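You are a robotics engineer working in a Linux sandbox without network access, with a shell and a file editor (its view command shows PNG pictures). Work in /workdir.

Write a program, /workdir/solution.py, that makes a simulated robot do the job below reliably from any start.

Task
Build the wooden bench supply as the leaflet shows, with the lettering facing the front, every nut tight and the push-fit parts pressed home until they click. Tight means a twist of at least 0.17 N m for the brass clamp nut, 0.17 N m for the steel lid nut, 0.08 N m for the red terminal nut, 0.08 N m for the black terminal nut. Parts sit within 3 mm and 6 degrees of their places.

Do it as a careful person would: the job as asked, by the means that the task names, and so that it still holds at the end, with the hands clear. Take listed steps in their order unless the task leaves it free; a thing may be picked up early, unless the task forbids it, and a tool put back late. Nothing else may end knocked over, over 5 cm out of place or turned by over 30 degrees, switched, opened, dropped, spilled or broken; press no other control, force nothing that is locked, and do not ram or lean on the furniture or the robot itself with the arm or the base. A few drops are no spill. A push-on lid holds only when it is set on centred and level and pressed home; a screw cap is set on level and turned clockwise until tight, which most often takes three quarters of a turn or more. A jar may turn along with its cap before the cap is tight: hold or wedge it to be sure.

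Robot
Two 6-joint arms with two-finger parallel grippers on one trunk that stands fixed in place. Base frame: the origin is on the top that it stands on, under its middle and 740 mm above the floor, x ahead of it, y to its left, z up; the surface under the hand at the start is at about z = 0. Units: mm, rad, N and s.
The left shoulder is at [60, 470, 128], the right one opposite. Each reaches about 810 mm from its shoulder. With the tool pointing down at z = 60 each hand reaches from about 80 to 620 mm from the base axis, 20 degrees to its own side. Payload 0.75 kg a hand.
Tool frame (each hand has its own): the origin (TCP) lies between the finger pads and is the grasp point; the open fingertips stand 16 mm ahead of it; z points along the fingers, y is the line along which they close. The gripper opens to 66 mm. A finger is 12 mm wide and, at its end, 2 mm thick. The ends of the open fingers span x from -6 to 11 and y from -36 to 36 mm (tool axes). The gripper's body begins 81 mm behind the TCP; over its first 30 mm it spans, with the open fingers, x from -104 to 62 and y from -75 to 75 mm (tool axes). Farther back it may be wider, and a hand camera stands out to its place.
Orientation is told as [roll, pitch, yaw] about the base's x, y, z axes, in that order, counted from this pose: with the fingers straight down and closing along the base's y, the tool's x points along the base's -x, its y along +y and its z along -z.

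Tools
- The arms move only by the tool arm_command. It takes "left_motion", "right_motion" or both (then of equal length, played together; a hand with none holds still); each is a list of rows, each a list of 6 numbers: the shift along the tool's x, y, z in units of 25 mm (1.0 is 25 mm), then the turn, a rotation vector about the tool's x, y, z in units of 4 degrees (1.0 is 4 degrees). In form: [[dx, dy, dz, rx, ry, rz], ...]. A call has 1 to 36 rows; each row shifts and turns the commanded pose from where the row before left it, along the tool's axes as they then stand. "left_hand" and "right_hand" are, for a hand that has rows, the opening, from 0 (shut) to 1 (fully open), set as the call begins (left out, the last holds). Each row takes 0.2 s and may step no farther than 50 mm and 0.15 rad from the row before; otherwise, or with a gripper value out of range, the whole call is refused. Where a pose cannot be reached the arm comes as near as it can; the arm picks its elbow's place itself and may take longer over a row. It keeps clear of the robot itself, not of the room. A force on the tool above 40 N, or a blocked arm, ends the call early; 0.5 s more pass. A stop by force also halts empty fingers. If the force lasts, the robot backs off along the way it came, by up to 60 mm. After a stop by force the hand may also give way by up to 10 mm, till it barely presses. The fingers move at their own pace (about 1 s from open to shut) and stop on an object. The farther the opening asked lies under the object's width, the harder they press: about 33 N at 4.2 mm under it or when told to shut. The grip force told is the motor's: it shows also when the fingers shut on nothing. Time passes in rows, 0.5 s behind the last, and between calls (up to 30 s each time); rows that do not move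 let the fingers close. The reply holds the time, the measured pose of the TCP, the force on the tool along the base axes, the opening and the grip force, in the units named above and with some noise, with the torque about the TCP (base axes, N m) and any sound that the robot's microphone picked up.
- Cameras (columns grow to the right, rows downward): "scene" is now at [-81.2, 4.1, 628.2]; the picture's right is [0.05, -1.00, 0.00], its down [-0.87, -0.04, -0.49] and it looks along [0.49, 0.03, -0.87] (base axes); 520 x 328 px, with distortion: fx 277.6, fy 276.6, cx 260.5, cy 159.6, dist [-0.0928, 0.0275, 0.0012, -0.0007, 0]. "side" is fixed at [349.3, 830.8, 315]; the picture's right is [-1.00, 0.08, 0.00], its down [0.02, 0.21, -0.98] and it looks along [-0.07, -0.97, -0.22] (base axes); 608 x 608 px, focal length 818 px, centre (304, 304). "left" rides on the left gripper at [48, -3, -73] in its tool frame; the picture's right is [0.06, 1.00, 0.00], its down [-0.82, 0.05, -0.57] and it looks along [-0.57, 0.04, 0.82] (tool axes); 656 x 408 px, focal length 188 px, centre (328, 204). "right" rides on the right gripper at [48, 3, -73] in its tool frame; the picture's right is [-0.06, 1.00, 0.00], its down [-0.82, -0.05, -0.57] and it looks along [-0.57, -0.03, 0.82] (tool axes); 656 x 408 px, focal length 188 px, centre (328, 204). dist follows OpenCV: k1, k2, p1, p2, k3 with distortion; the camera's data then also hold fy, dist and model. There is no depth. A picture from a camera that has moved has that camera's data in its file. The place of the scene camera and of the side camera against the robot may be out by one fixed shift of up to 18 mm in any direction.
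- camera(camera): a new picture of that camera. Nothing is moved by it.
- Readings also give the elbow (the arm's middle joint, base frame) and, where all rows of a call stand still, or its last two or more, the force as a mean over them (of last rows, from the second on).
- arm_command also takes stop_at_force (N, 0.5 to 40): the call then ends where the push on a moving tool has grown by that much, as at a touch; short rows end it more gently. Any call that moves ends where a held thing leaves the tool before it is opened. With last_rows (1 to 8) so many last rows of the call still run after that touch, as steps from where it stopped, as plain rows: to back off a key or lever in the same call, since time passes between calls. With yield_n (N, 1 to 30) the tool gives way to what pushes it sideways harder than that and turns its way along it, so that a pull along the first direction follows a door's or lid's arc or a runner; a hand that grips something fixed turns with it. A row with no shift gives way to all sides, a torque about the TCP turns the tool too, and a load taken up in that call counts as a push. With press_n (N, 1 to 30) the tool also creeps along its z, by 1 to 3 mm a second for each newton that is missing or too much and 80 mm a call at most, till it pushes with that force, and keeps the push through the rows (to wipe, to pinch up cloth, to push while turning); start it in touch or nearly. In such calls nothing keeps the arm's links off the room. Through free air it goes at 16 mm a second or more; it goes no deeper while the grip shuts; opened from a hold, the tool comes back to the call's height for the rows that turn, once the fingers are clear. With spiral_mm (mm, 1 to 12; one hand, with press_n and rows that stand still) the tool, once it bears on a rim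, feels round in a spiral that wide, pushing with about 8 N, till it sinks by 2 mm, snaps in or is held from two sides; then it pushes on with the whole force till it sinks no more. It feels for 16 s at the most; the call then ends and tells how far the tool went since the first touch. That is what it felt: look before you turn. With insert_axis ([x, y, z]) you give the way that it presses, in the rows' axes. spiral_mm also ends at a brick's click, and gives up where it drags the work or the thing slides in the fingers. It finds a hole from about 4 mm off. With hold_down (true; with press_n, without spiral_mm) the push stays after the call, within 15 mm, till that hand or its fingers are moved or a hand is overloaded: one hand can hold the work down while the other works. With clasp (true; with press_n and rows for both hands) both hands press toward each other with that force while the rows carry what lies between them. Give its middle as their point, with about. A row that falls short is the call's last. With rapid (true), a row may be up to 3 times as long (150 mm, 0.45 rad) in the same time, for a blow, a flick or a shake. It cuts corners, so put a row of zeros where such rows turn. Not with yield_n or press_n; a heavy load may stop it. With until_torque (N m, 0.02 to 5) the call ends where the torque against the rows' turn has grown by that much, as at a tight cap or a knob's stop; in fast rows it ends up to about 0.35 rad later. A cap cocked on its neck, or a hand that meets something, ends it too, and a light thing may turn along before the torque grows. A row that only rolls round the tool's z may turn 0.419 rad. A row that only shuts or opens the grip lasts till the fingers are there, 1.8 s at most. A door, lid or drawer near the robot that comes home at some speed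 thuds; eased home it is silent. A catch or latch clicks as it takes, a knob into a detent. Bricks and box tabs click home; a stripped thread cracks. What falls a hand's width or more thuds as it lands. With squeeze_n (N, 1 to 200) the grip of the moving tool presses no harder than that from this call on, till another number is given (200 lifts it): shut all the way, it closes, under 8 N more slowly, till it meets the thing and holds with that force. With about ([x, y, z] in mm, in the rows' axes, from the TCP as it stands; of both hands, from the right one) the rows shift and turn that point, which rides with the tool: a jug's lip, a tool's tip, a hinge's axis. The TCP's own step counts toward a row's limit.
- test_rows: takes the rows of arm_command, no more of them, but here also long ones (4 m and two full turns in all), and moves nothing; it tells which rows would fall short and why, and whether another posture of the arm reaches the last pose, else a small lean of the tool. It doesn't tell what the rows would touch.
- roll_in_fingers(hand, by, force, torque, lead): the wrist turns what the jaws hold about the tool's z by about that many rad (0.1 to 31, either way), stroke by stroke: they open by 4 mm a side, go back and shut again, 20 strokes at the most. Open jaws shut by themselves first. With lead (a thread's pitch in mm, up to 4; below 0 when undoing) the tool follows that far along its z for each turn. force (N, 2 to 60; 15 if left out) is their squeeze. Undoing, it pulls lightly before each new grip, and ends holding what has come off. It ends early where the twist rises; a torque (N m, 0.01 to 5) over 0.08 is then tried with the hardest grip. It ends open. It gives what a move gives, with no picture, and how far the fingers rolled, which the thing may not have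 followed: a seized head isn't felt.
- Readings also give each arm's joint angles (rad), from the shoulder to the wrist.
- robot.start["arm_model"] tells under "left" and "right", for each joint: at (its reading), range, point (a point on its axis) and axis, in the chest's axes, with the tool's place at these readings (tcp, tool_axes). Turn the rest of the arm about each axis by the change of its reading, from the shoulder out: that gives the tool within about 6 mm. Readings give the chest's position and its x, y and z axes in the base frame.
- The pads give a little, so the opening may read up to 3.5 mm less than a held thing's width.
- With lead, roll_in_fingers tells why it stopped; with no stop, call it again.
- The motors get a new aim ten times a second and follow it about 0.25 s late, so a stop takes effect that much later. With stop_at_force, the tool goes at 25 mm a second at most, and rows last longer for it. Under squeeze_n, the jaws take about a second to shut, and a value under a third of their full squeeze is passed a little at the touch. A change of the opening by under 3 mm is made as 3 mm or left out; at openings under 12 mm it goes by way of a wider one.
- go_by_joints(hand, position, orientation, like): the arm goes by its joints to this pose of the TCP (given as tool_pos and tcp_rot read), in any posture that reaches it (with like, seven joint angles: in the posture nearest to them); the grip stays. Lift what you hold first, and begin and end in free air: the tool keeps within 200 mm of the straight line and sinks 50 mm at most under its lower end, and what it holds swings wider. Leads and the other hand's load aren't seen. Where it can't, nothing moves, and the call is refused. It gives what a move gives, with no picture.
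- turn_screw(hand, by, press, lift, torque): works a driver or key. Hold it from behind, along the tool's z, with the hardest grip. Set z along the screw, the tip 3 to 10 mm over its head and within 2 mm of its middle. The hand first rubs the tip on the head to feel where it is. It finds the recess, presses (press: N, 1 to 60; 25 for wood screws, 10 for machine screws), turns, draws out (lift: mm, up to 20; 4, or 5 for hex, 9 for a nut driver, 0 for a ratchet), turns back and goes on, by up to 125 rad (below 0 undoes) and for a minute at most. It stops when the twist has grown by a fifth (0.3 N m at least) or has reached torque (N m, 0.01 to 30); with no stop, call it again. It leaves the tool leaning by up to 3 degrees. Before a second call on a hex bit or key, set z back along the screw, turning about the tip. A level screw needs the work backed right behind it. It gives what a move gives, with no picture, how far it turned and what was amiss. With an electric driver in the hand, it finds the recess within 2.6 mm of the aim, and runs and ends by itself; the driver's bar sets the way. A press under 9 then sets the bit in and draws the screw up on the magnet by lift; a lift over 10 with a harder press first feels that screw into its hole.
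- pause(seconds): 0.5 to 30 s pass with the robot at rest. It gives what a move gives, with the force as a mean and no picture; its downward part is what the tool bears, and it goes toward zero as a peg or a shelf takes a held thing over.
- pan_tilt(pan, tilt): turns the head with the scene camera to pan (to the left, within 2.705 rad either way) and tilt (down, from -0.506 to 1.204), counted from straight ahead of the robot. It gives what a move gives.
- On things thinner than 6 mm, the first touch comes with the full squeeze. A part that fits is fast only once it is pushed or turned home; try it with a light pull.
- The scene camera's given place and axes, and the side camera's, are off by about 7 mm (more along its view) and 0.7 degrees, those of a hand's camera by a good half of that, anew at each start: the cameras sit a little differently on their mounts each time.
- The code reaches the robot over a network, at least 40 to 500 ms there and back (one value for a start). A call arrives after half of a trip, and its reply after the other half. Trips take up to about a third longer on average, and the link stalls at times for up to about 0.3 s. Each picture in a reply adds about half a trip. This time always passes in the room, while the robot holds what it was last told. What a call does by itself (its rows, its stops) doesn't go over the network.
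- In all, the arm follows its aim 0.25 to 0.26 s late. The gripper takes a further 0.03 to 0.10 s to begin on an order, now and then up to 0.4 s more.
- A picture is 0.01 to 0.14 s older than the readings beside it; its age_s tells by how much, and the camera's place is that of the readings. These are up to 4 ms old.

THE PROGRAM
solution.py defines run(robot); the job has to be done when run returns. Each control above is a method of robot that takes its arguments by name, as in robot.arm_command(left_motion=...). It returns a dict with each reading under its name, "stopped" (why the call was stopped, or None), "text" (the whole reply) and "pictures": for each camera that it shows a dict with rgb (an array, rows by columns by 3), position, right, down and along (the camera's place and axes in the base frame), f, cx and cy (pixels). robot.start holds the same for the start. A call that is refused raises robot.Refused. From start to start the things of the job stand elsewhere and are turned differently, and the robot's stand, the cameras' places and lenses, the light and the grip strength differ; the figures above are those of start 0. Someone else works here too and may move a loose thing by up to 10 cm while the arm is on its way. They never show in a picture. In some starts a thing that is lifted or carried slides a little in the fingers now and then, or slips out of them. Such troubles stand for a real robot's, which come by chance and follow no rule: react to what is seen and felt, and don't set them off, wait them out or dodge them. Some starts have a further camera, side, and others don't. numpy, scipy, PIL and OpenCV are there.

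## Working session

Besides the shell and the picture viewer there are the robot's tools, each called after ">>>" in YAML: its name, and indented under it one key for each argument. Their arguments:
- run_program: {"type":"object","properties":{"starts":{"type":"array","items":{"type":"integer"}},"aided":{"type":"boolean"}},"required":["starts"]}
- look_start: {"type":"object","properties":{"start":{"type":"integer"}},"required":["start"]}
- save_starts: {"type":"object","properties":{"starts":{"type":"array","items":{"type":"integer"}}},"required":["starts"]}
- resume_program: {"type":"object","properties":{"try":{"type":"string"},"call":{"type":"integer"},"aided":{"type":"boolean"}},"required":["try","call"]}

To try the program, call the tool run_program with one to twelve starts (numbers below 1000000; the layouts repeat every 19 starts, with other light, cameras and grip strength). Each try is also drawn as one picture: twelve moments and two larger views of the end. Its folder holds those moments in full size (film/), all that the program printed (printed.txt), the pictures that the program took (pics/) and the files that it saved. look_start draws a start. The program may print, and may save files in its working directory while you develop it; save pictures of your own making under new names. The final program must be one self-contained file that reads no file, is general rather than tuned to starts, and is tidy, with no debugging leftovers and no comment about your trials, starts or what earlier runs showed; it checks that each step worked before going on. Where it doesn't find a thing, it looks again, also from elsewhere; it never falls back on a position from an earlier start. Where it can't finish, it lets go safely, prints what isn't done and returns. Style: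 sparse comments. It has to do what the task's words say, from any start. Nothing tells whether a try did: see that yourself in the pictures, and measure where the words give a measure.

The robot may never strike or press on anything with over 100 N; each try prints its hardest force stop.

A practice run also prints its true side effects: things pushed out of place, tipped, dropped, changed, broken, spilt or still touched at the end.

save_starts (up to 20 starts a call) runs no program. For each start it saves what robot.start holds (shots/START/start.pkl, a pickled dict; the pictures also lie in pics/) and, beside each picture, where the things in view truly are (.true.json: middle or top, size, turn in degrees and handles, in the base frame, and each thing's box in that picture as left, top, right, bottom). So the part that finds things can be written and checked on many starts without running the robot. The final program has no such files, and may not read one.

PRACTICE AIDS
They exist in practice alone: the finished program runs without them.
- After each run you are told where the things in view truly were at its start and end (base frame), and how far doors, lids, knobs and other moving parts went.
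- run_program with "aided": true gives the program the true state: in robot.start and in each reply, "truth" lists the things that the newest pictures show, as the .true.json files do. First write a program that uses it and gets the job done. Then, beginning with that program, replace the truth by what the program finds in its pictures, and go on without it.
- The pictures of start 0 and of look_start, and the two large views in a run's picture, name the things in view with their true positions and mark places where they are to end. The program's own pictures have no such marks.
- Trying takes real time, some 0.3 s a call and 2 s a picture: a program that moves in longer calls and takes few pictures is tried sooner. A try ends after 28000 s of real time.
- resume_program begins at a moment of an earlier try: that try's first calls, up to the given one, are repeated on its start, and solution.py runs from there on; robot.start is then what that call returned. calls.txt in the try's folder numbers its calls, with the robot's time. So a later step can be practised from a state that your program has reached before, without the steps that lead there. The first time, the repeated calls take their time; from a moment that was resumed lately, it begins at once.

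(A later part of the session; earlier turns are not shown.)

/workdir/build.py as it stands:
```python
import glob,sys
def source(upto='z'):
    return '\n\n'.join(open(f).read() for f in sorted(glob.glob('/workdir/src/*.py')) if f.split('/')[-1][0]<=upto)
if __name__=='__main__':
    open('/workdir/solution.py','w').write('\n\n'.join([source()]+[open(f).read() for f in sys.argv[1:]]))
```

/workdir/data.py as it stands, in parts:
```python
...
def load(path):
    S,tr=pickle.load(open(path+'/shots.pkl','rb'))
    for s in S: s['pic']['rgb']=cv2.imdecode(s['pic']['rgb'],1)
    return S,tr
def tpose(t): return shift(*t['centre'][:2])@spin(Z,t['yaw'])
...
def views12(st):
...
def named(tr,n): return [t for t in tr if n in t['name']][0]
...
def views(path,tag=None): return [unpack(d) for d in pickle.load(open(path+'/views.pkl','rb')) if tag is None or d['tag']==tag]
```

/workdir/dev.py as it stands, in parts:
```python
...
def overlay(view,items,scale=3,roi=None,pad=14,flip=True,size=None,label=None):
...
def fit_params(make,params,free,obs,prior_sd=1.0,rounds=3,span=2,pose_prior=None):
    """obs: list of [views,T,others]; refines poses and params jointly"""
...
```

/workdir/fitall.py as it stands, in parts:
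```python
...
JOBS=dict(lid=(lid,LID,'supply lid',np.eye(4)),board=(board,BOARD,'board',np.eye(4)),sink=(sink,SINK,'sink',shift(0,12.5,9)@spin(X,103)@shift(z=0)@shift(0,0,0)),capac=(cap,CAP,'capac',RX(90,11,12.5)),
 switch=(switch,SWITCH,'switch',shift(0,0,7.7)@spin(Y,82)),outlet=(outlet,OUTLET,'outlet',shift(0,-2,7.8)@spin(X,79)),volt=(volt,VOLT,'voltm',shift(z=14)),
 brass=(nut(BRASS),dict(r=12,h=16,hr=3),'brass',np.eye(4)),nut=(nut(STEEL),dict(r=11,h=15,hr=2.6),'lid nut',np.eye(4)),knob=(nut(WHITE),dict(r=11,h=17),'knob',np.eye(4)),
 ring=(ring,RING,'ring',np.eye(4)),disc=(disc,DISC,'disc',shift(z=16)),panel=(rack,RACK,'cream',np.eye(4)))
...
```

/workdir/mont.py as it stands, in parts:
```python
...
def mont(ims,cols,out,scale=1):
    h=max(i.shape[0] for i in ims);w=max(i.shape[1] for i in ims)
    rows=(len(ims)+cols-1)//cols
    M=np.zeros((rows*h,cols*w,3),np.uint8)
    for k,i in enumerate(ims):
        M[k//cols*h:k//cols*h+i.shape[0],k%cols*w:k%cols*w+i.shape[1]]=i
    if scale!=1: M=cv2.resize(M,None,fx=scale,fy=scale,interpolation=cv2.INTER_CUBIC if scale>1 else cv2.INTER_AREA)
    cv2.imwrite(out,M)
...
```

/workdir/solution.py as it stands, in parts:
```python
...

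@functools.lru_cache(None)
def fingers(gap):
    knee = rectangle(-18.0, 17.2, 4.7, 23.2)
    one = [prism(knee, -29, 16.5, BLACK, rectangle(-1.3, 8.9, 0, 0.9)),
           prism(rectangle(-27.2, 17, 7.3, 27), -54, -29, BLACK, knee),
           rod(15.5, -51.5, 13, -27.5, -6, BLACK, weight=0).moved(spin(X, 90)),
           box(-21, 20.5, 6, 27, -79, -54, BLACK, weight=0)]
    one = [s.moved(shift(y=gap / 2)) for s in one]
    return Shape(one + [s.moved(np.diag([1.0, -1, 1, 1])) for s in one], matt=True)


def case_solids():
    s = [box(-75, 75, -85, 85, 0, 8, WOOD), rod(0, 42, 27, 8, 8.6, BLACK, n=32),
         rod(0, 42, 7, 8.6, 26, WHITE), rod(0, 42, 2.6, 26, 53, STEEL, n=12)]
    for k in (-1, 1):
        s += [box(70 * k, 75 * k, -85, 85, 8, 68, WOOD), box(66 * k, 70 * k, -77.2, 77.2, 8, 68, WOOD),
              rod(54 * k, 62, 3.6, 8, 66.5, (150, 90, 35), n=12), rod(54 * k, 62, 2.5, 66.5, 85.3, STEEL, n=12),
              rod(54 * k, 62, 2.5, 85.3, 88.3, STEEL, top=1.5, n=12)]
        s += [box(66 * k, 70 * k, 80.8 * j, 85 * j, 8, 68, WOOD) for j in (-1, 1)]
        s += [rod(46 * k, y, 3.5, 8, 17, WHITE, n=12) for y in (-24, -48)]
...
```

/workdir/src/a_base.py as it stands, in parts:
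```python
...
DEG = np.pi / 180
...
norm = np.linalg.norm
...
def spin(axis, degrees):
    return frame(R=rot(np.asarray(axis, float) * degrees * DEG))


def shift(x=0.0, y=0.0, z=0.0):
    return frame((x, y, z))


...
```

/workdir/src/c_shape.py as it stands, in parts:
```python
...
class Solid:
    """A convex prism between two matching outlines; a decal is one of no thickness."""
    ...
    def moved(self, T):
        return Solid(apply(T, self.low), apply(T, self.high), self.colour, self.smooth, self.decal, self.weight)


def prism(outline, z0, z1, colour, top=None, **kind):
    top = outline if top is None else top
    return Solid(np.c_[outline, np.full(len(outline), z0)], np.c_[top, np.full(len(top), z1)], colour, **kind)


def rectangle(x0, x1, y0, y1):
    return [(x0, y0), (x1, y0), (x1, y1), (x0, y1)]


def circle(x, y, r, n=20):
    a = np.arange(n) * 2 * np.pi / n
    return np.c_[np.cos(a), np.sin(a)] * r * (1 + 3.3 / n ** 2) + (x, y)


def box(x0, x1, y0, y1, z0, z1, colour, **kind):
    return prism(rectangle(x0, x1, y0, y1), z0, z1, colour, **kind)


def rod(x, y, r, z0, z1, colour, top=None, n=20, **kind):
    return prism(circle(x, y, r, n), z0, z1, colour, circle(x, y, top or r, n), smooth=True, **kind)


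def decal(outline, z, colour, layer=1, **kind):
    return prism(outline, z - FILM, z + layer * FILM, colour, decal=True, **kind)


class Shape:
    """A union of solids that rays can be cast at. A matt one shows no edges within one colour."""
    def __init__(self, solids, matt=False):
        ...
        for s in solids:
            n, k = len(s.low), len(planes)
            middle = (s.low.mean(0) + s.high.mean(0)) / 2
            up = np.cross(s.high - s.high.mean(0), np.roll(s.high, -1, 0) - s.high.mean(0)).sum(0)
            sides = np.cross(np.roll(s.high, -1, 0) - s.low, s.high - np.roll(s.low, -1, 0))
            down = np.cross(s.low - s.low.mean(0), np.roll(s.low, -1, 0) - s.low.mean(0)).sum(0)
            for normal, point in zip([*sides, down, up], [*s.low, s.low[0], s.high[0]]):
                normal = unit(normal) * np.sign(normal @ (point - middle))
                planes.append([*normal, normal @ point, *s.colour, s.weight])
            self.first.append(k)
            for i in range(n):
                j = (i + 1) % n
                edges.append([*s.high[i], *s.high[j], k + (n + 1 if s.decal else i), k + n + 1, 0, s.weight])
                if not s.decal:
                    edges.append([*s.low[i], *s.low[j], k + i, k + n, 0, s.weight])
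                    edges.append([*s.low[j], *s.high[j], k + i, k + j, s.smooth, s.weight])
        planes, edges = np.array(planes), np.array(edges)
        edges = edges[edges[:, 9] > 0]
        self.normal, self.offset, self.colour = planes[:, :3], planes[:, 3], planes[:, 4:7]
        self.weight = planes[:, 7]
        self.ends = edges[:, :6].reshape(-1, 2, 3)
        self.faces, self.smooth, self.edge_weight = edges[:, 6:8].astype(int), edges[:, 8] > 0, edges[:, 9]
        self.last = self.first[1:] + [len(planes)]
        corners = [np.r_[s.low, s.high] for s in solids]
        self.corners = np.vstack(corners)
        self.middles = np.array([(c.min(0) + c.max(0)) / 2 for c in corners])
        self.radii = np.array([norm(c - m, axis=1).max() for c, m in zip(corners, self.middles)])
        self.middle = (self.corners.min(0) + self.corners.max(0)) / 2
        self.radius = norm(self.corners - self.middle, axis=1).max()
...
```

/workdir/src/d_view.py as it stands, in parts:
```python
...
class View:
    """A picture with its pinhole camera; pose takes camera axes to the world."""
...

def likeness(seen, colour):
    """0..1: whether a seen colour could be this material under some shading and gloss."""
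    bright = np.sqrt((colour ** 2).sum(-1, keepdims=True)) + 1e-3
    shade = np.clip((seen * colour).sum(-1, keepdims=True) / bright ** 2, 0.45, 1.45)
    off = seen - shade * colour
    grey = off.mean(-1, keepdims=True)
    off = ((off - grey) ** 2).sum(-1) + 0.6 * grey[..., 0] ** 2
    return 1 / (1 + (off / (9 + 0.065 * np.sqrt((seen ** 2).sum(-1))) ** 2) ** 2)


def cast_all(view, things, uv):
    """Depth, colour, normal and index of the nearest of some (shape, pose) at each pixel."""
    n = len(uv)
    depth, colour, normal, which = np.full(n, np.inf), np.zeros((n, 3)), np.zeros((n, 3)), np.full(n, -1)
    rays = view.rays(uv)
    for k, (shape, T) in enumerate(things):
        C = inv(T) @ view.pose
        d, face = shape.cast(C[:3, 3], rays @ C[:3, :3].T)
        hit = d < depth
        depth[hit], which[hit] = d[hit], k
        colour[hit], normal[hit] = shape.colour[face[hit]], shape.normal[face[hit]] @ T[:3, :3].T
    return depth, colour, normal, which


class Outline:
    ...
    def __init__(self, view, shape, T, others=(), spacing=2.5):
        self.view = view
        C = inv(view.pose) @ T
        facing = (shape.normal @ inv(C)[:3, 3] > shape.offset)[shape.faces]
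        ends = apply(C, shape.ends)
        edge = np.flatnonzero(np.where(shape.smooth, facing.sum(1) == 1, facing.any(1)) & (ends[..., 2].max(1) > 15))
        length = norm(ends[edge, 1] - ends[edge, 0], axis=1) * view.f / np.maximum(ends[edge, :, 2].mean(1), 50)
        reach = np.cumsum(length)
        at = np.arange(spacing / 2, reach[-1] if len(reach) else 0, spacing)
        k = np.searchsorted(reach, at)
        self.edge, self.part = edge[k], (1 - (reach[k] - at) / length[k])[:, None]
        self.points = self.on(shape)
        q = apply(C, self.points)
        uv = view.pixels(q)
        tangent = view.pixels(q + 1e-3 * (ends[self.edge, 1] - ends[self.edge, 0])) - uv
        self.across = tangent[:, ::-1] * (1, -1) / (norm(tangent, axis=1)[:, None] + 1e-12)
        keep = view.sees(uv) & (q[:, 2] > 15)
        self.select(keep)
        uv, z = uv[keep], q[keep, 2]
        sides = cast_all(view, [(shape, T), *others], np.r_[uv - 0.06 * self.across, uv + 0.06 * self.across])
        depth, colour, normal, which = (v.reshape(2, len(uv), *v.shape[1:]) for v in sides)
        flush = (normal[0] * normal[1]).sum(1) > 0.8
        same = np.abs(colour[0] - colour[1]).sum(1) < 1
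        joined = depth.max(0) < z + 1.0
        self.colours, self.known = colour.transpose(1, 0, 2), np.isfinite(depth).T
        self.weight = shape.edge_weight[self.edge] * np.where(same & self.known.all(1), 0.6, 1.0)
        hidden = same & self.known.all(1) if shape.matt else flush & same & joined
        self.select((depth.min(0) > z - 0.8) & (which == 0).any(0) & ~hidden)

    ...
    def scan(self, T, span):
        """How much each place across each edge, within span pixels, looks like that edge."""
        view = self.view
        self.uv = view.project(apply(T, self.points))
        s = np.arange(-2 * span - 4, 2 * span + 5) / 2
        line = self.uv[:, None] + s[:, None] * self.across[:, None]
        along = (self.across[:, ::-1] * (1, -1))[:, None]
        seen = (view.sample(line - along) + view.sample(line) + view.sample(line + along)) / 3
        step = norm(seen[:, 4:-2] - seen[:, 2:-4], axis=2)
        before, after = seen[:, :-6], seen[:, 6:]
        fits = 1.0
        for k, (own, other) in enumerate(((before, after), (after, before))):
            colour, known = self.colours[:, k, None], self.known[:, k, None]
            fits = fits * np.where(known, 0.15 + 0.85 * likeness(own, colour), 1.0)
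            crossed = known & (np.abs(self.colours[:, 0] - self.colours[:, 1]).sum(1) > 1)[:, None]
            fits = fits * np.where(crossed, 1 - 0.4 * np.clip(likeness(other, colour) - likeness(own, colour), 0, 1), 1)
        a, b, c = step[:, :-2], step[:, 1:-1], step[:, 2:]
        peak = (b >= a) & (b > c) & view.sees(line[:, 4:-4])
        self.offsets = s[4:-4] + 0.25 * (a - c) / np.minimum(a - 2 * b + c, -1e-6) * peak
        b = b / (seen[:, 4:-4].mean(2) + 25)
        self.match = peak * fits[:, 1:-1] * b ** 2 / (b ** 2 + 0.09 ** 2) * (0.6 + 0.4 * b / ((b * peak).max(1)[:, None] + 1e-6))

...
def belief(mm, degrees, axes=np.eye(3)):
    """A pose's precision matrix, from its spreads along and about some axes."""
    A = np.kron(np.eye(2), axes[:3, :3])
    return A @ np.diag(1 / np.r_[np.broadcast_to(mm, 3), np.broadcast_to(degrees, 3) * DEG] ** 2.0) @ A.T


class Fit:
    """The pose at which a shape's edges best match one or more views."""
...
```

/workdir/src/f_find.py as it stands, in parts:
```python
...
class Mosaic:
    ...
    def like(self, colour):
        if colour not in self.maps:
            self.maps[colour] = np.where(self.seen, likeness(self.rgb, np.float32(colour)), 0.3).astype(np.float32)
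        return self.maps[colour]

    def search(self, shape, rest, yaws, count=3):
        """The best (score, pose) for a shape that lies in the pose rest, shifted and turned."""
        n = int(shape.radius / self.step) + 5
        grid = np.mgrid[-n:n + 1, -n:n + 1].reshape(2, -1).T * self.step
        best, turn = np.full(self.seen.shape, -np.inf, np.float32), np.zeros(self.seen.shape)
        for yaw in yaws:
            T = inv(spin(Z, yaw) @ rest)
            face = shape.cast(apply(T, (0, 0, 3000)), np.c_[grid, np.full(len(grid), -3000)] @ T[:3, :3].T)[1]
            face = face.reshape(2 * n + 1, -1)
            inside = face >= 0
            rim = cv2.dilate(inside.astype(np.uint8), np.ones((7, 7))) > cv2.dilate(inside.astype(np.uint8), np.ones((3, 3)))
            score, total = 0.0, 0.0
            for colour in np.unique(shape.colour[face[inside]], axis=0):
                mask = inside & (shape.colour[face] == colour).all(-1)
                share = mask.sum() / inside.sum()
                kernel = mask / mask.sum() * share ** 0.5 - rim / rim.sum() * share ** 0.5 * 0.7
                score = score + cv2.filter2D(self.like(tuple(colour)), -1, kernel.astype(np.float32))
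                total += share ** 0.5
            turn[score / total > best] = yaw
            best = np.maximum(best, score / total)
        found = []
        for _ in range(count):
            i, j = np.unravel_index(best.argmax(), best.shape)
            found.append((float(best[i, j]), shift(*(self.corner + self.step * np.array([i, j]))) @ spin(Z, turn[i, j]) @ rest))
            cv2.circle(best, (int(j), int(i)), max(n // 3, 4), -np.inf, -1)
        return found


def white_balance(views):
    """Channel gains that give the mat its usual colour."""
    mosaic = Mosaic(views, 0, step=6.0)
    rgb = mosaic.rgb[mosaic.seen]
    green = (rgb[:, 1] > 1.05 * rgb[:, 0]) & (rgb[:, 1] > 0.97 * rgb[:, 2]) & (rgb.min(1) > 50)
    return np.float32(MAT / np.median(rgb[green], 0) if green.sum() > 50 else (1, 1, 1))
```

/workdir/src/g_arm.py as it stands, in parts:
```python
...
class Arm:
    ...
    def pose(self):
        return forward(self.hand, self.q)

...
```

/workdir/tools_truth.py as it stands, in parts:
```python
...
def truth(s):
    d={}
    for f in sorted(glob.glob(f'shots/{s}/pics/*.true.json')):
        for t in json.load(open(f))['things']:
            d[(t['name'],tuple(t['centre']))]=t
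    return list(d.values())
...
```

View /workdir/v/a.png

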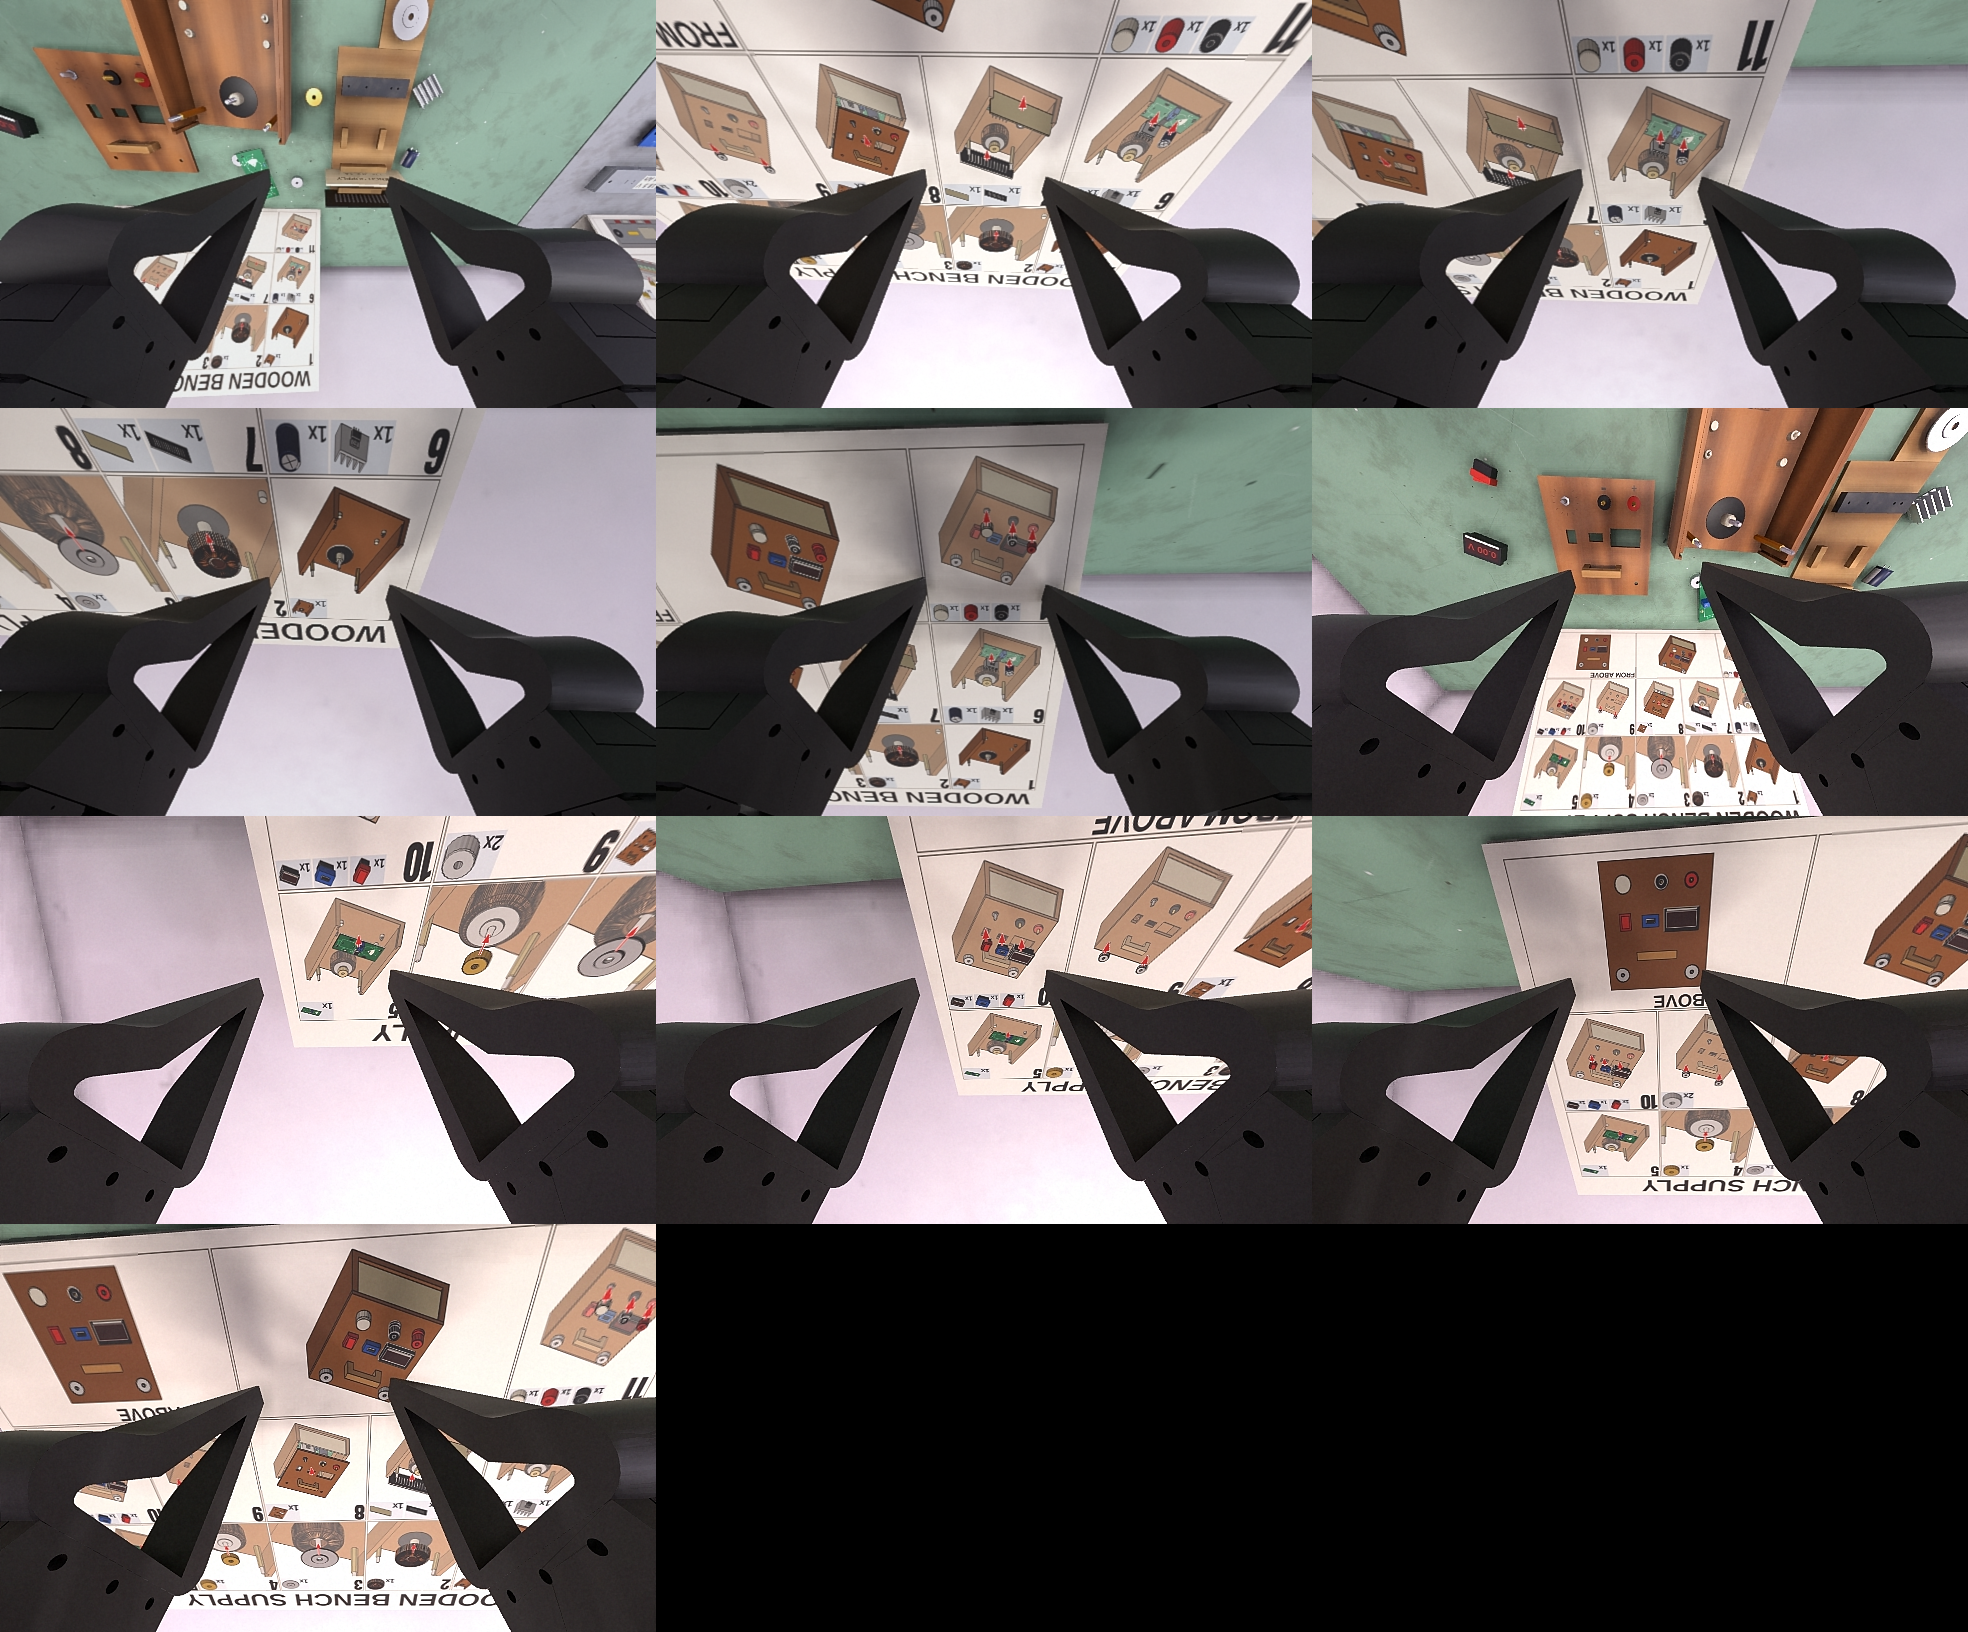

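```bash
cd /workdir && python3 - <<'E'
from fitall import *
ims=[]
for tag in('brass','nut','knob','ring','disc'):
    make,P,name,rest=JOBS[tag];obs=[];print('==',tag)
    for st in(15,7):
        V=views(f'runs/013_start{st}',tag);tr=pickle.load(open(f'runs/013_start{st}/truth.pkl','rb'));t=named(tr,name) if tag!='nut' else min([t for t in tr if name in t['name']],key=lambda t:t['centre'][1])
        sh=make(P);G=[shift(a,b,-2)@tpose(t)@rest for a in(-4,0,4) for b in(-4,0,4)]
        F=max((Fit(sh,V,g,belief(5,(1,1,1)),spans=(8,4,2)) for g in G),key=lambda F:F.score);obs.append([V,F.pose,()])
        ims+=[overlay(v,[(sh,F.pose)],size=230) for v in (V*2)[:3]]
    P=fit_params(make,dict(P),list(P),obs,1,rounds=4,span=3,pose_prior=lambda T:belief(5,(1,1,1)))
mont(ims,6,'v/a.png')
E
```

```text
== brass
score [0.42 0.12]
r=11.63(0.08), h=15.01(0.82), hr=2.80(0.17)
== nut
score [0.71 0.68]
r=10.66(0.04), h=12.96(0.34), hr=2.47(0.07)
== knob
score [0.73 0.74]
r=10.83(0.03), h=16.39(0.31)
== ring
score [0.43 0.24]
r=27.59(0.03), z0=4.26(0.17), z1=27.55(0.11), rt=24.83(0.06), hr=8.78(0.06)
== disc
score [0.65 0.66]
r=21.51(0.03), t=1.01(0.16), br=9.64(0.06), h=2.79(0.18), hr=3.10(0.07)
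```

View /workdir/v/a.png

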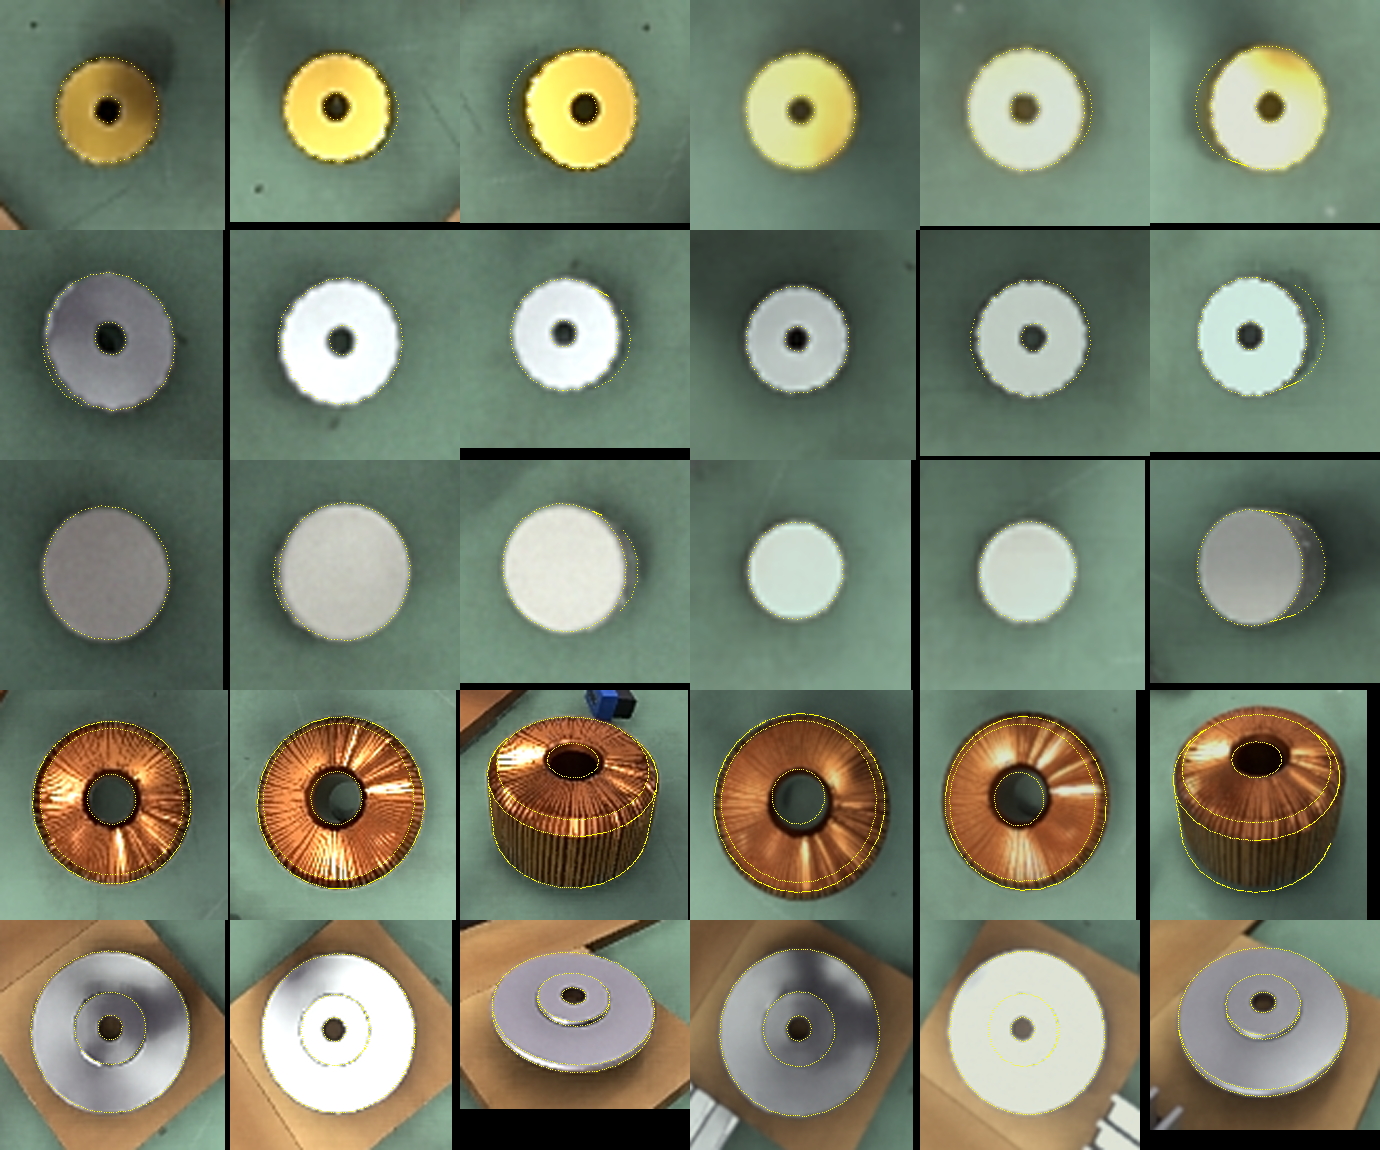

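```bash
cd /workdir && diff <(python3 build.py; cat solution.py) runs/011_start0/solution.py | grep '^>' | tail -75 | cut -c3-; head -c 2500 runs/011_start0/printed.txt
```

```text
        self.offsets = np.zeros(6)
np.set_printoptions(precision=1,suppress=True,linewidth=170,formatter={'float':lambda x:'%5.1f'%x})
import pickle
def rows_to(a,q1,step=35):
    A,B=forward(a.hand,a.aim),forward(a.hand,q1)
    n=int(max(1,np.ceil(norm(gap6(A,B)[:3])/step*1.15),np.ceil(norm(gap6(A,B)[3:])/.11),np.ceil(np.abs(q1-a.aim).max()/.1)))
    return [a.aim+(q1-a.aim)*t for t in np.arange(1,n+1)/n]
def run(robot):
    L=Link(robot);rng=np.random.default_rng(1);log=[]
    a=Arm(L,'left');h='left';L.call('pause',seconds=20)
    A=[];C=[]
    for i in range(12):
        L.call('pause',seconds=.5);A.append(np.r_[a.get('tool_pos')*10,a.get('tcp_rot')*1000,a.get('joint angles')*1000,a.get('ft_force'),a.get('wrist_torque')*100]);
        c=robot.camera(camera='left');p=c['pictures']['left'];C.append(np.r_[np.array(p['position'])*10,np.array(p['right'])*1000,np.array(p['along'])*1000])
    print(np.std(A,0),np.std(C,0),[k for k in c],{k:v for k,v in p.items() if k!='rgb'},a.get('tool_pos'),a.get('tcp_rot'),a.get('joint angles'))
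    for h in('left',):
        a=Arm(L,h);s=-SIDE[h]
        for k in range(10):
            while 1:
                T=tool((rng.uniform(150,400),s*rng.uniform(60,330),rng.uniform(130,150)),rng.uniform(-90,90),0)
                if slack(h,T)>.05:break
            up=joints(h,shift(z=40)@T);q=joints(h,T)
            if up is None: continue
            a.play(rows_to(a,up));a.play(rows_to(a,q,10)+[q]);o=[gap6(T,a.pose)[:3]]
            for it in range(4):
                if it: a.aim0=joints(h,nudge(forward(h,a.aim),np.r_[gap6(a.pose,T)[:3],0,0,0]))
                else: a.aim0=a.aim
                D=FRICTION*np.array([1,0,1,1,1,1])*2.5
                a.play([a.aim0+D*f for f in (1,1,-.8,-.8,.6,.6,-.45,-.45,.3,.3,0)]);o.append(gap6(T,a.pose)[:3])
            L.call('pause',seconds=3);o.append(gap6(T,a.pose)[:3])
            print(k,*o)
[  0.7   0.6   0.7   0.0   0.0   0.0   0.7   0.0   0.0   0.9   0.0   0.0   0.0   0.3   0.7   0.4   1.7   1.6   2.1] [  0.7   0.4   0.7   0.1   0.0   0.0   0.1   0.0   0.1] ['stopped', 'text', 'taken', 'pictures'] {'position': array([287.1, 112.3, 331.2]), 'right': array([ -0.1,   1.0,   0.0]), 'down': array([  0.8,   0.0,   0.6]), 'along': array([  0.6,   0.0,  -0.8]), 'f': 188.2, 'cx': 328.0, 'cy': 204.0, 'age_s': 0.033} [333.9 115.7 257.6] [  0.0   0.0  -0.0] [  0.9   0.4   0.0   1.0  -0.0   1.8   0.9]
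0 [ -0.7  -1.8   2.7] [ -2.0   0.2   0.0] [ -0.1   0.2  -0.1] [  1.6  -0.1   0.4] [ -1.4  -0.6  -1.4] [ -1.4  -0.6  -1.4]
1 [  1.5   0.9   4.9] [ -0.9   1.7   1.7] [  0.4  -1.3  -0.7] [ -0.1  -0.2  -1.3] [ -0.3  -0.2  -1.1] [ -0.2  -0.2  -0.9]
2 [  0.7  -0.0   4.9] [ -0.3   0.2   1.9] [ -0.3  -1.6   0.7] [ -0.3   1.6  -3.2] [  0.8   0.6   2.0] [  0.6  -0.1   1.6]
3 [ -0.8  -1.7   3.5] [ -0.8   0.2   1.0] [ -0.9   0.1   0.2] [  0.9  -0.3  -0.1] [ -0.4  -0.8  -0.1] [ -0.3  -0.8  -0.1]
4 [  1.3  -1.3   4.7] [ -0.4   0.2   1.5] [  0.7  -0.0   0.5] [ -1.0  -0.4   0.5] [  0.3  -0.0  -1.0] [  0.4  -0.1  -1.0]
5 [ -0.6  -1.7   5.9] [ -0.6  -0.7   2.8] [  0.8   0.3  -0.5] [ -0.5  -0.5  -0.6] [ -1.0   0.8  -1.3] [ -0.8   0.6  -1.0]
6 [ -0.1  -2.5   4.8] [ -1.5  -0.4   0.6] [  0.1  -0.4   0.4] [  1.1   0.5   0.8] [  0.2  -0.2  -2.1] [  0.3  -0.3  -2.0]
7 [  0.8  -1.5   2.7] [ -1.4  -0.8  -0.2] [  1.1   0.5   0.4] [ -0.5  -1.3   0.5] [ -0.6   2.2  -1.1] [  0.1   1.3  -1.2]
8 [  0.5  -2.7   4.4] [ -1.1  -0.0   1.1] [  0.6  -0.4  -0.4] [ -0.1  -0.5  -0.9] [  0.6  -0.4   0.4] [  0.6  -0.3   0.3]
9 [  1.8  -1.3   5.0] [  0.2  -0.3   1.8] [ -0.3   0.6  -0.3] [ -0.5  -0.1   0.5] [  1.1  -0.7   0.0] [  1.1  -0.8   0.1]
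```

```bash
cd /workdir && cp -r src src_old && python3 - <<'E'
import re
p='src/c_shape.py';s=open(p).read()
s=s.replace("planes.append([*normal, normal @ point, *s.colour, s.weight])","planes.append([*normal, normal @ point, s.colour])")
s=s.replace("""planes[:, :3], planes[:, 3], planes[:, 4:7]
        self.weight = planes[:, 7]
""","""planes[:, :3], planes[:, 3], planes[:, 4].astype(int)
""")
s=s.replace("        edges = edges[edges[:, 9] > 0]\n","        self.wire = edges[edges[:, 8] == 0, :6].reshape(-1, 2, 3)\n        edges = edges[edges[:, 9] > 0]\n")
s+='''
    def distance(self, points, reach=25.0):
        """Each point's distance from the shape, up to reach; below 0 inside it."""
        out = np.full(len(points), reach)
        close = np.flatnonzero(norm(points - self.middle, axis=1) < self.radius + reach)
        near = norm(points[close] - self.middles[:, None], axis=2) < self.radii[:, None] + reach
        for k in np.flatnonzero(near.any(1)):
            i, a, b = close[near[k]], self.first[k], self.last[k]
            out[i] = np.minimum(out[i], (points[i] @ self.normal[a:b].T - self.offset[a:b]).max(1))
        return out

    @functools.lru_cache(None)
    def skin(self, spacing):
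        """Points along the shape's edges."""
        points = np.vstack([np.linspace(a, b, int(norm(b - a) / spacing) + 2) for a, b in self.wire])
        return points[np.unique(np.rint(points / spacing * 1.5), axis=0, return_index=True)[1]]
'''
open(p,'w').write(s)
p='src/d_view.py';s=open(p).read()
a=s.index('def likeness');b=s.index('def cast_all')
s=s[:a]+'''@functools.lru_cache(None)
def colour_table():
    """For each material and colour, 0..1: how near the colour is to the material's range of looks."""
    seen = (np.mgrid[:56, :56, :56].reshape(3, -1).T * 5 + 2).astype(np.float32)
    table = []
    for looks in LOOKS:
        least = np.inf
        for a, b in zip(looks, looks[1:]):
            off = seen - a - np.clip((seen - a) @ (b - a) / ((b - a) @ (b - a)), 0, 1)[:, None] * (b - a)
            least = np.minimum(least, off.var(1) * 3 + 0.6 * off.mean(1) ** 2)
        table.append(1 / (1 + (least / (9 + 0.065 * norm(seen, axis=1)) ** 2) ** 2))
    return np.float32(table)


def likeness(seen, material):
    return colour_table()[material, np.clip(seen / 5, 0, 55).astype(int) @ (56 * 56, 56, 1)]


'''+s[b:]
s=s.replace("np.full(n, np.inf), np.zeros((n, 3)), np.zeros((n, 3)), np.full(n, -1)","np.full(n, np.inf), np.full(n, -1), np.zeros((n, 3)), np.full(n, -1)")
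s=s.replace("same = np.abs(colour[0] - colour[1]).sum(1) < 1","same = colour[0] == colour[1]")
s=s.replace("colour.transpose(1, 0, 2), np.isfinite(depth).T","colour.T, np.isfinite(depth).T")
s=s.replace("known & (np.abs(self.colours[:, 0] - self.colours[:, 1]).sum(1) > 1)[:, None]","known & (self.colours[:, :1] != self.colours[:, 1:])")
open(p,'w').write(s)
p='src/f_find.py';s=open(p).read()
s=s.replace("likeness(self.rgb, np.float32(colour))","likeness(self.rgb, colour)")
s=s.replace("np.unique(shape.colour[face[inside]], axis=0)","np.unique(shape.colour[face[inside]])").replace("(shape.colour[face] == colour).all(-1)","(shape.colour[face] == colour)").replace("self.like(tuple(colour))","self.like(colour)")
s=s.replace("np.float32(MAT / np","np.float32(LOOKS[MAT][1] / np")
open(p,'w').write(s)
E
cat > src/e_models.py <<'E'
# ---------------------------------------------------------------- the kit, in mm and rgb

LOOKS = []


def material(*looks):
    """A material by its colours from shade to glare; a single colour stands for a matt one."""
    looks = np.float32(looks)
    LOOKS.append(looks if len(looks) > 1 else looks * np.float32([[0.45], [1], [1.45]]))
    return len(LOOKS) - 1


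MAT, WOOD, PINE = material((120, 150, 130)), material((150, 98, 64)), material((185, 135, 88))
BLACK, FOAM, CREAM = material((15, 15, 16), (48, 48, 50), (75, 75, 80)), material((62, 62, 72)), material((200, 190, 165))
WHITE = material((95, 90, 90), (205, 195, 195), (250, 250, 245))
STEEL = material((55, 58, 62), (110, 105, 120), (170, 170, 180), (250, 250, 250))
BRASS = material((60, 50, 22), (135, 100, 40), (200, 150, 55), (255, 210, 85), (228, 228, 130), (235, 235, 215))
COPPER = material((50, 35, 15), (110, 60, 25), (175, 95, 45), (240, 150, 85))
RED = material((85, 22, 20), (200, 48, 44), (250, 90, 80))
BLUE = material((22, 40, 85), (55, 95, 190), (100, 150, 245))
NAVY = material((20, 22, 45), (45, 48, 98), (90, 95, 150))
GREEN = material((14, 55, 32), (30, 115, 68), (70, 160, 110))
HOLE, DISPLAY = material((10, 10, 10), (60, 60, 50), (100, 90, 70)), material((35, 18, 20), (75, 35, 38), (130, 60, 60))
SIDES = (-1, 1)


@functools.lru_cache(None)
def fingers(gap):
    knee = rectangle(-18.0, 17.2, 4.7, 23.2)
    one = [prism(knee, -29, 16.5, BLACK, rectangle(-1.3, 8.9, 0, 0.9)),
           prism(rectangle(-27.2, 17, 7.3, 27), -54, -29, BLACK, knee),
           rod(15.5, -51.5, 13, -27.5, -6, BLACK, weight=0).moved(spin(X, 90)),
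           box(-21, 20.5, 6, 27, -79, -54, BLACK, weight=0)]
    one = [s.moved(shift(y=gap / 2)) for s in one]
    return Shape(one + [s.moved(np.diag([1.0, -1, 1, 1])) for s in one], matt=True)


@functools.lru_cache(None)
def gripper_body():
    s = [box(x, x + 11, -78, 78, -105, -79, BLACK) for x in range(-22, 22, 11)]
    s += [box(x, x + 14, -21, 21, -100, -72, BLACK) for x in range(22, 64, 14)]
    s += [box(x, x + 11, -35, 35, -140, -100, BLACK) for x in range(-110, 22, 11)]
    return Shape(s + [box(-25, 25, -30, 30, -215, -140, BLACK)])


def post(x, y, r, z0, z1, colour=STEEL, tip=1.0):
    return [rod(x, y, r, z0, z1 - 3 * tip, colour, n=12), rod(x, y, r, z1 - 3 * tip, z1, colour, top=r - tip, n=12)]


def case_solids():
    s = [box(-75, 75, -85, 85, 2, 10, WOOD), rod(0, 42, 27, 10, 10.6, BLACK, n=32),
         rod(0, 42, 7, 10.6, 28, WHITE), rod(0, 42, 2.6, 28, 55, STEEL, n=12)]
    for k in SIDES:
        s += [box(70 * k, 75 * k, -85, 85, 10, 70, WOOD), box(66 * k, 70 * k, -77.2, 77.2, 10, 70, WOOD),
              rod(54 * k, 62, 3.6, 10, 68.5, BRASS, n=12), *post(54 * k, 62, 2.5, 68.5, 90.3)]
        s += [box(66 * k, 70 * k, 80.8 * j, 85 * j, 10, 70, WOOD) for j in SIDES]
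        s += [rod(46 * k, y, 3.5, 10, 19, WHITE, n=12) for y in (-24, -48)]
    return s


def lid_solids():
    s, x = [], -75
    for x0, x1, half in ((-58.1, -13.2, 13.1), (-2.1, 18.15, 6.1), (37.2, 50.5, 9.5)):
        s += [box(x, x0, -85, 85, -4, 0, WOOD), box(x0, x1, -85, -12 - half, -4, 0, WOOD), box(x0, x1, half - 12, 85, -4, 0, WOOD)]
        x = x1
    s += [box(x, 75, -85, 85, -4, 0, WOOD), box(-29.5, 29.5, 28.75, 40.25, 17, 27, PINE)]
    for k in SIDES:
        s += [decal(circle(54 * k, 62, 2.7, 12), 0, HOLE), box(20.4 * k, 29.5 * k, 29.5, 39.5, 0, 17, PINE)]
    for x, colour in ((-48, RED), (-8, BLACK)):
        s += [rod(x, -58, 8.7, 0, 3.8, colour), rod(x, -58, 2.3, 3.8, 13.5, BRASS, n=12)]
    return s + [rod(44, -58, 5, 0, 2, STEEL, n=12), rod(44, -58, 2.5, 2, 13.5, STEEL, n=12)]


def board_solids():
    a = np.linspace(-36, 36, 5) * DEG
    s = [box(-52, 52, -21, 21, -1.6, 0, GREEN), box(-4.8, 4.8, -18.7, -3.3, 0, 14, BLUE), box(-4.7, 4.7, 5.3, 16.8, 0, 4.9, BLACK),
         decal(np.r_[[(-22, 0)], np.c_[-22 - 15.3 * np.cos(a), 15.3 * np.sin(a)]], 0, WHITE)]
    s += [decal(circle(46 * k, 12 * k, 2.1, 10), 0, HOLE, weight=0.5) for k in SIDES]
    return s + [decal(circle(x, 0, 1, 8), 0, HOLE, 2, weight=0.5) for x in (-27, -17, 11, 37)]


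def sink_solids():
    s = [box(-16, 16, -4, 0, 0, 30, STEEL), box(-5, 5, -8.5, -4, 3, 17, BLACK, weight=0.3)]
    s += [box(7.6 * k - 0.8, 7.6 * k + 0.8, 0, 8.7, 0, 30, STEEL) for k in range(-2, 3)]
    return s + [rod(13 * k, 0, 0.8, -5, 0, STEEL, n=8) for k in SIDES]


def capacitor_solids():
    s = [rod(0, 0, 11, 0, 30, NAVY, n=24), decal(circle(0, 0, 8.6), 30, STEEL), box(-11.1, -10, -3, 3, 3.5, 29.5, WHITE)]
    return s + [rod(5 * k, 0, 0.8, -5, 0, STEEL, n=8) for k in SIDES]


def plug_solids(cap, body, colour):
    """A part that clicks into the lid; cap and body are half width, half depth and height."""
    (a, b, high), (c, d, low) = cap, body
    return [box(-a, a, -b, b, 0, high, colour), box(-c, c, -d, d, 1.2 - low, 0, BLACK),
            prism(rectangle(1.2 - c, c - 1.2, 1.2 - d, d - 1.2), -low, 1.2 - low, BLACK, rectangle(-c, c, -d, d))]


def switch_solids():
    rocker = np.array(rectangle(-6, 6, -9, 9))
    return plug_solids((8, 11, 7.8), (6.3, 9.5, 12), RED) + [Solid(np.c_[rocker, [7] * 4], np.c_[rocker, (8.2, 8.2, 12, 12)], RED)]


def voltmeter_solids():
    return plug_solids((24.3, 14.9, 8.7), (22.2, 13, 14), BLACK) + [
        decal(rectangle(-21, 21, -10, 10), 8.7, DISPLAY, weight=0.3), decal(rectangle(-21.1, 21.1, -14.1, -11.05), 8.7, WHITE)]


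def nut_solids(r, height, colour, bore=2.7):
    return [rod(0, 0, r, 0, height, colour), decal(circle(0, 0, bore, 12), height, HOLE)]


def transformer_solids():
    return [rod(0, 0, 25, 0, 3.5, COPPER, top=27.8, n=28, weight=0.5), rod(0, 0, 27.8, 3.5, 27, COPPER, n=28),
            rod(0, 0, 27.8, 27, 30, COPPER, top=25, n=28, weight=0.5), decal(circle(0, 0, 8.8), 30, HOLE)]


def disc_solids():
    return [rod(0, 0, 21.6, 0, 2.2, STEEL, n=28), rod(0, 0, 9.6, 2.2, 4, STEEL, weight=0.5), decal(circle(0, 0, 3.1, 12), 4, HOLE)]


def rack_solids():
    s = [box(-57.3, 57.3, -179, 60, 0, 6, PINE), box(-57, 2, -238, -179, 0, 6, PINE), box(-47.7, 47.7, -146.6, -122.7, 6, 16, FOAM),
         rod(-28, -209, 10, 6, 16, PINE, weight=0)]
    for k in SIDES:
        s += [box(27 * k, 36 * k, -76.6, -43, 6, 18, PINE)] + [box(-42.5, 42.5, y + 1.7 * k, y + 9 * k, 6, 22, PINE) for y in (0, 45)]
    return s


def stand_solids():
    """The robot's own camera post and arm bases."""
    s = [rod(0, 0, 48, 0, 45, BLACK), rod(0, 0, 30, 45, 110, BLACK), Solid(np.c_[circle(0, 0, 22), [110] * 20], np.c_[circle(-110, 0, 22), [620] * 20], BLACK)]
    return s + [rod(60, 470 * k, 85, 0, 170, BLACK) for k in SIDES] + [box(-50, 165, 365 * k, 575 * k, 0, 22, BLACK) for k in SIDES]
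E
python3 - <<'E'
import os;os.chdir('/workdir')
from data import *
ims=[]
S=Shape(stand_solids())
for st in (0,8):
    d=pickle.load(open(f'shots/{st}/start.pkl','rb'))
    for c in('scene','side'):
        if c in d['pictures']:
            v=View(d['pictures'][c]);ims.append(overlay(v,[(S,np.eye(4))],roi=(0,0,*v.size),size=620,flip=False))
V,tr=views12(13)
for c in((0,0,20),(60,470,10),(60,-470,10)):
    for v in sorted(V,key=lambda v:norm(v.pose[:2,3]-c[:2]))[:2]:
        ims.append(overlay(v,[(S,np.eye(4))],roi=(0,0,656,408),size=620))
mont(ims,3,'v/a.png')
E
```

```text
(no output)
```

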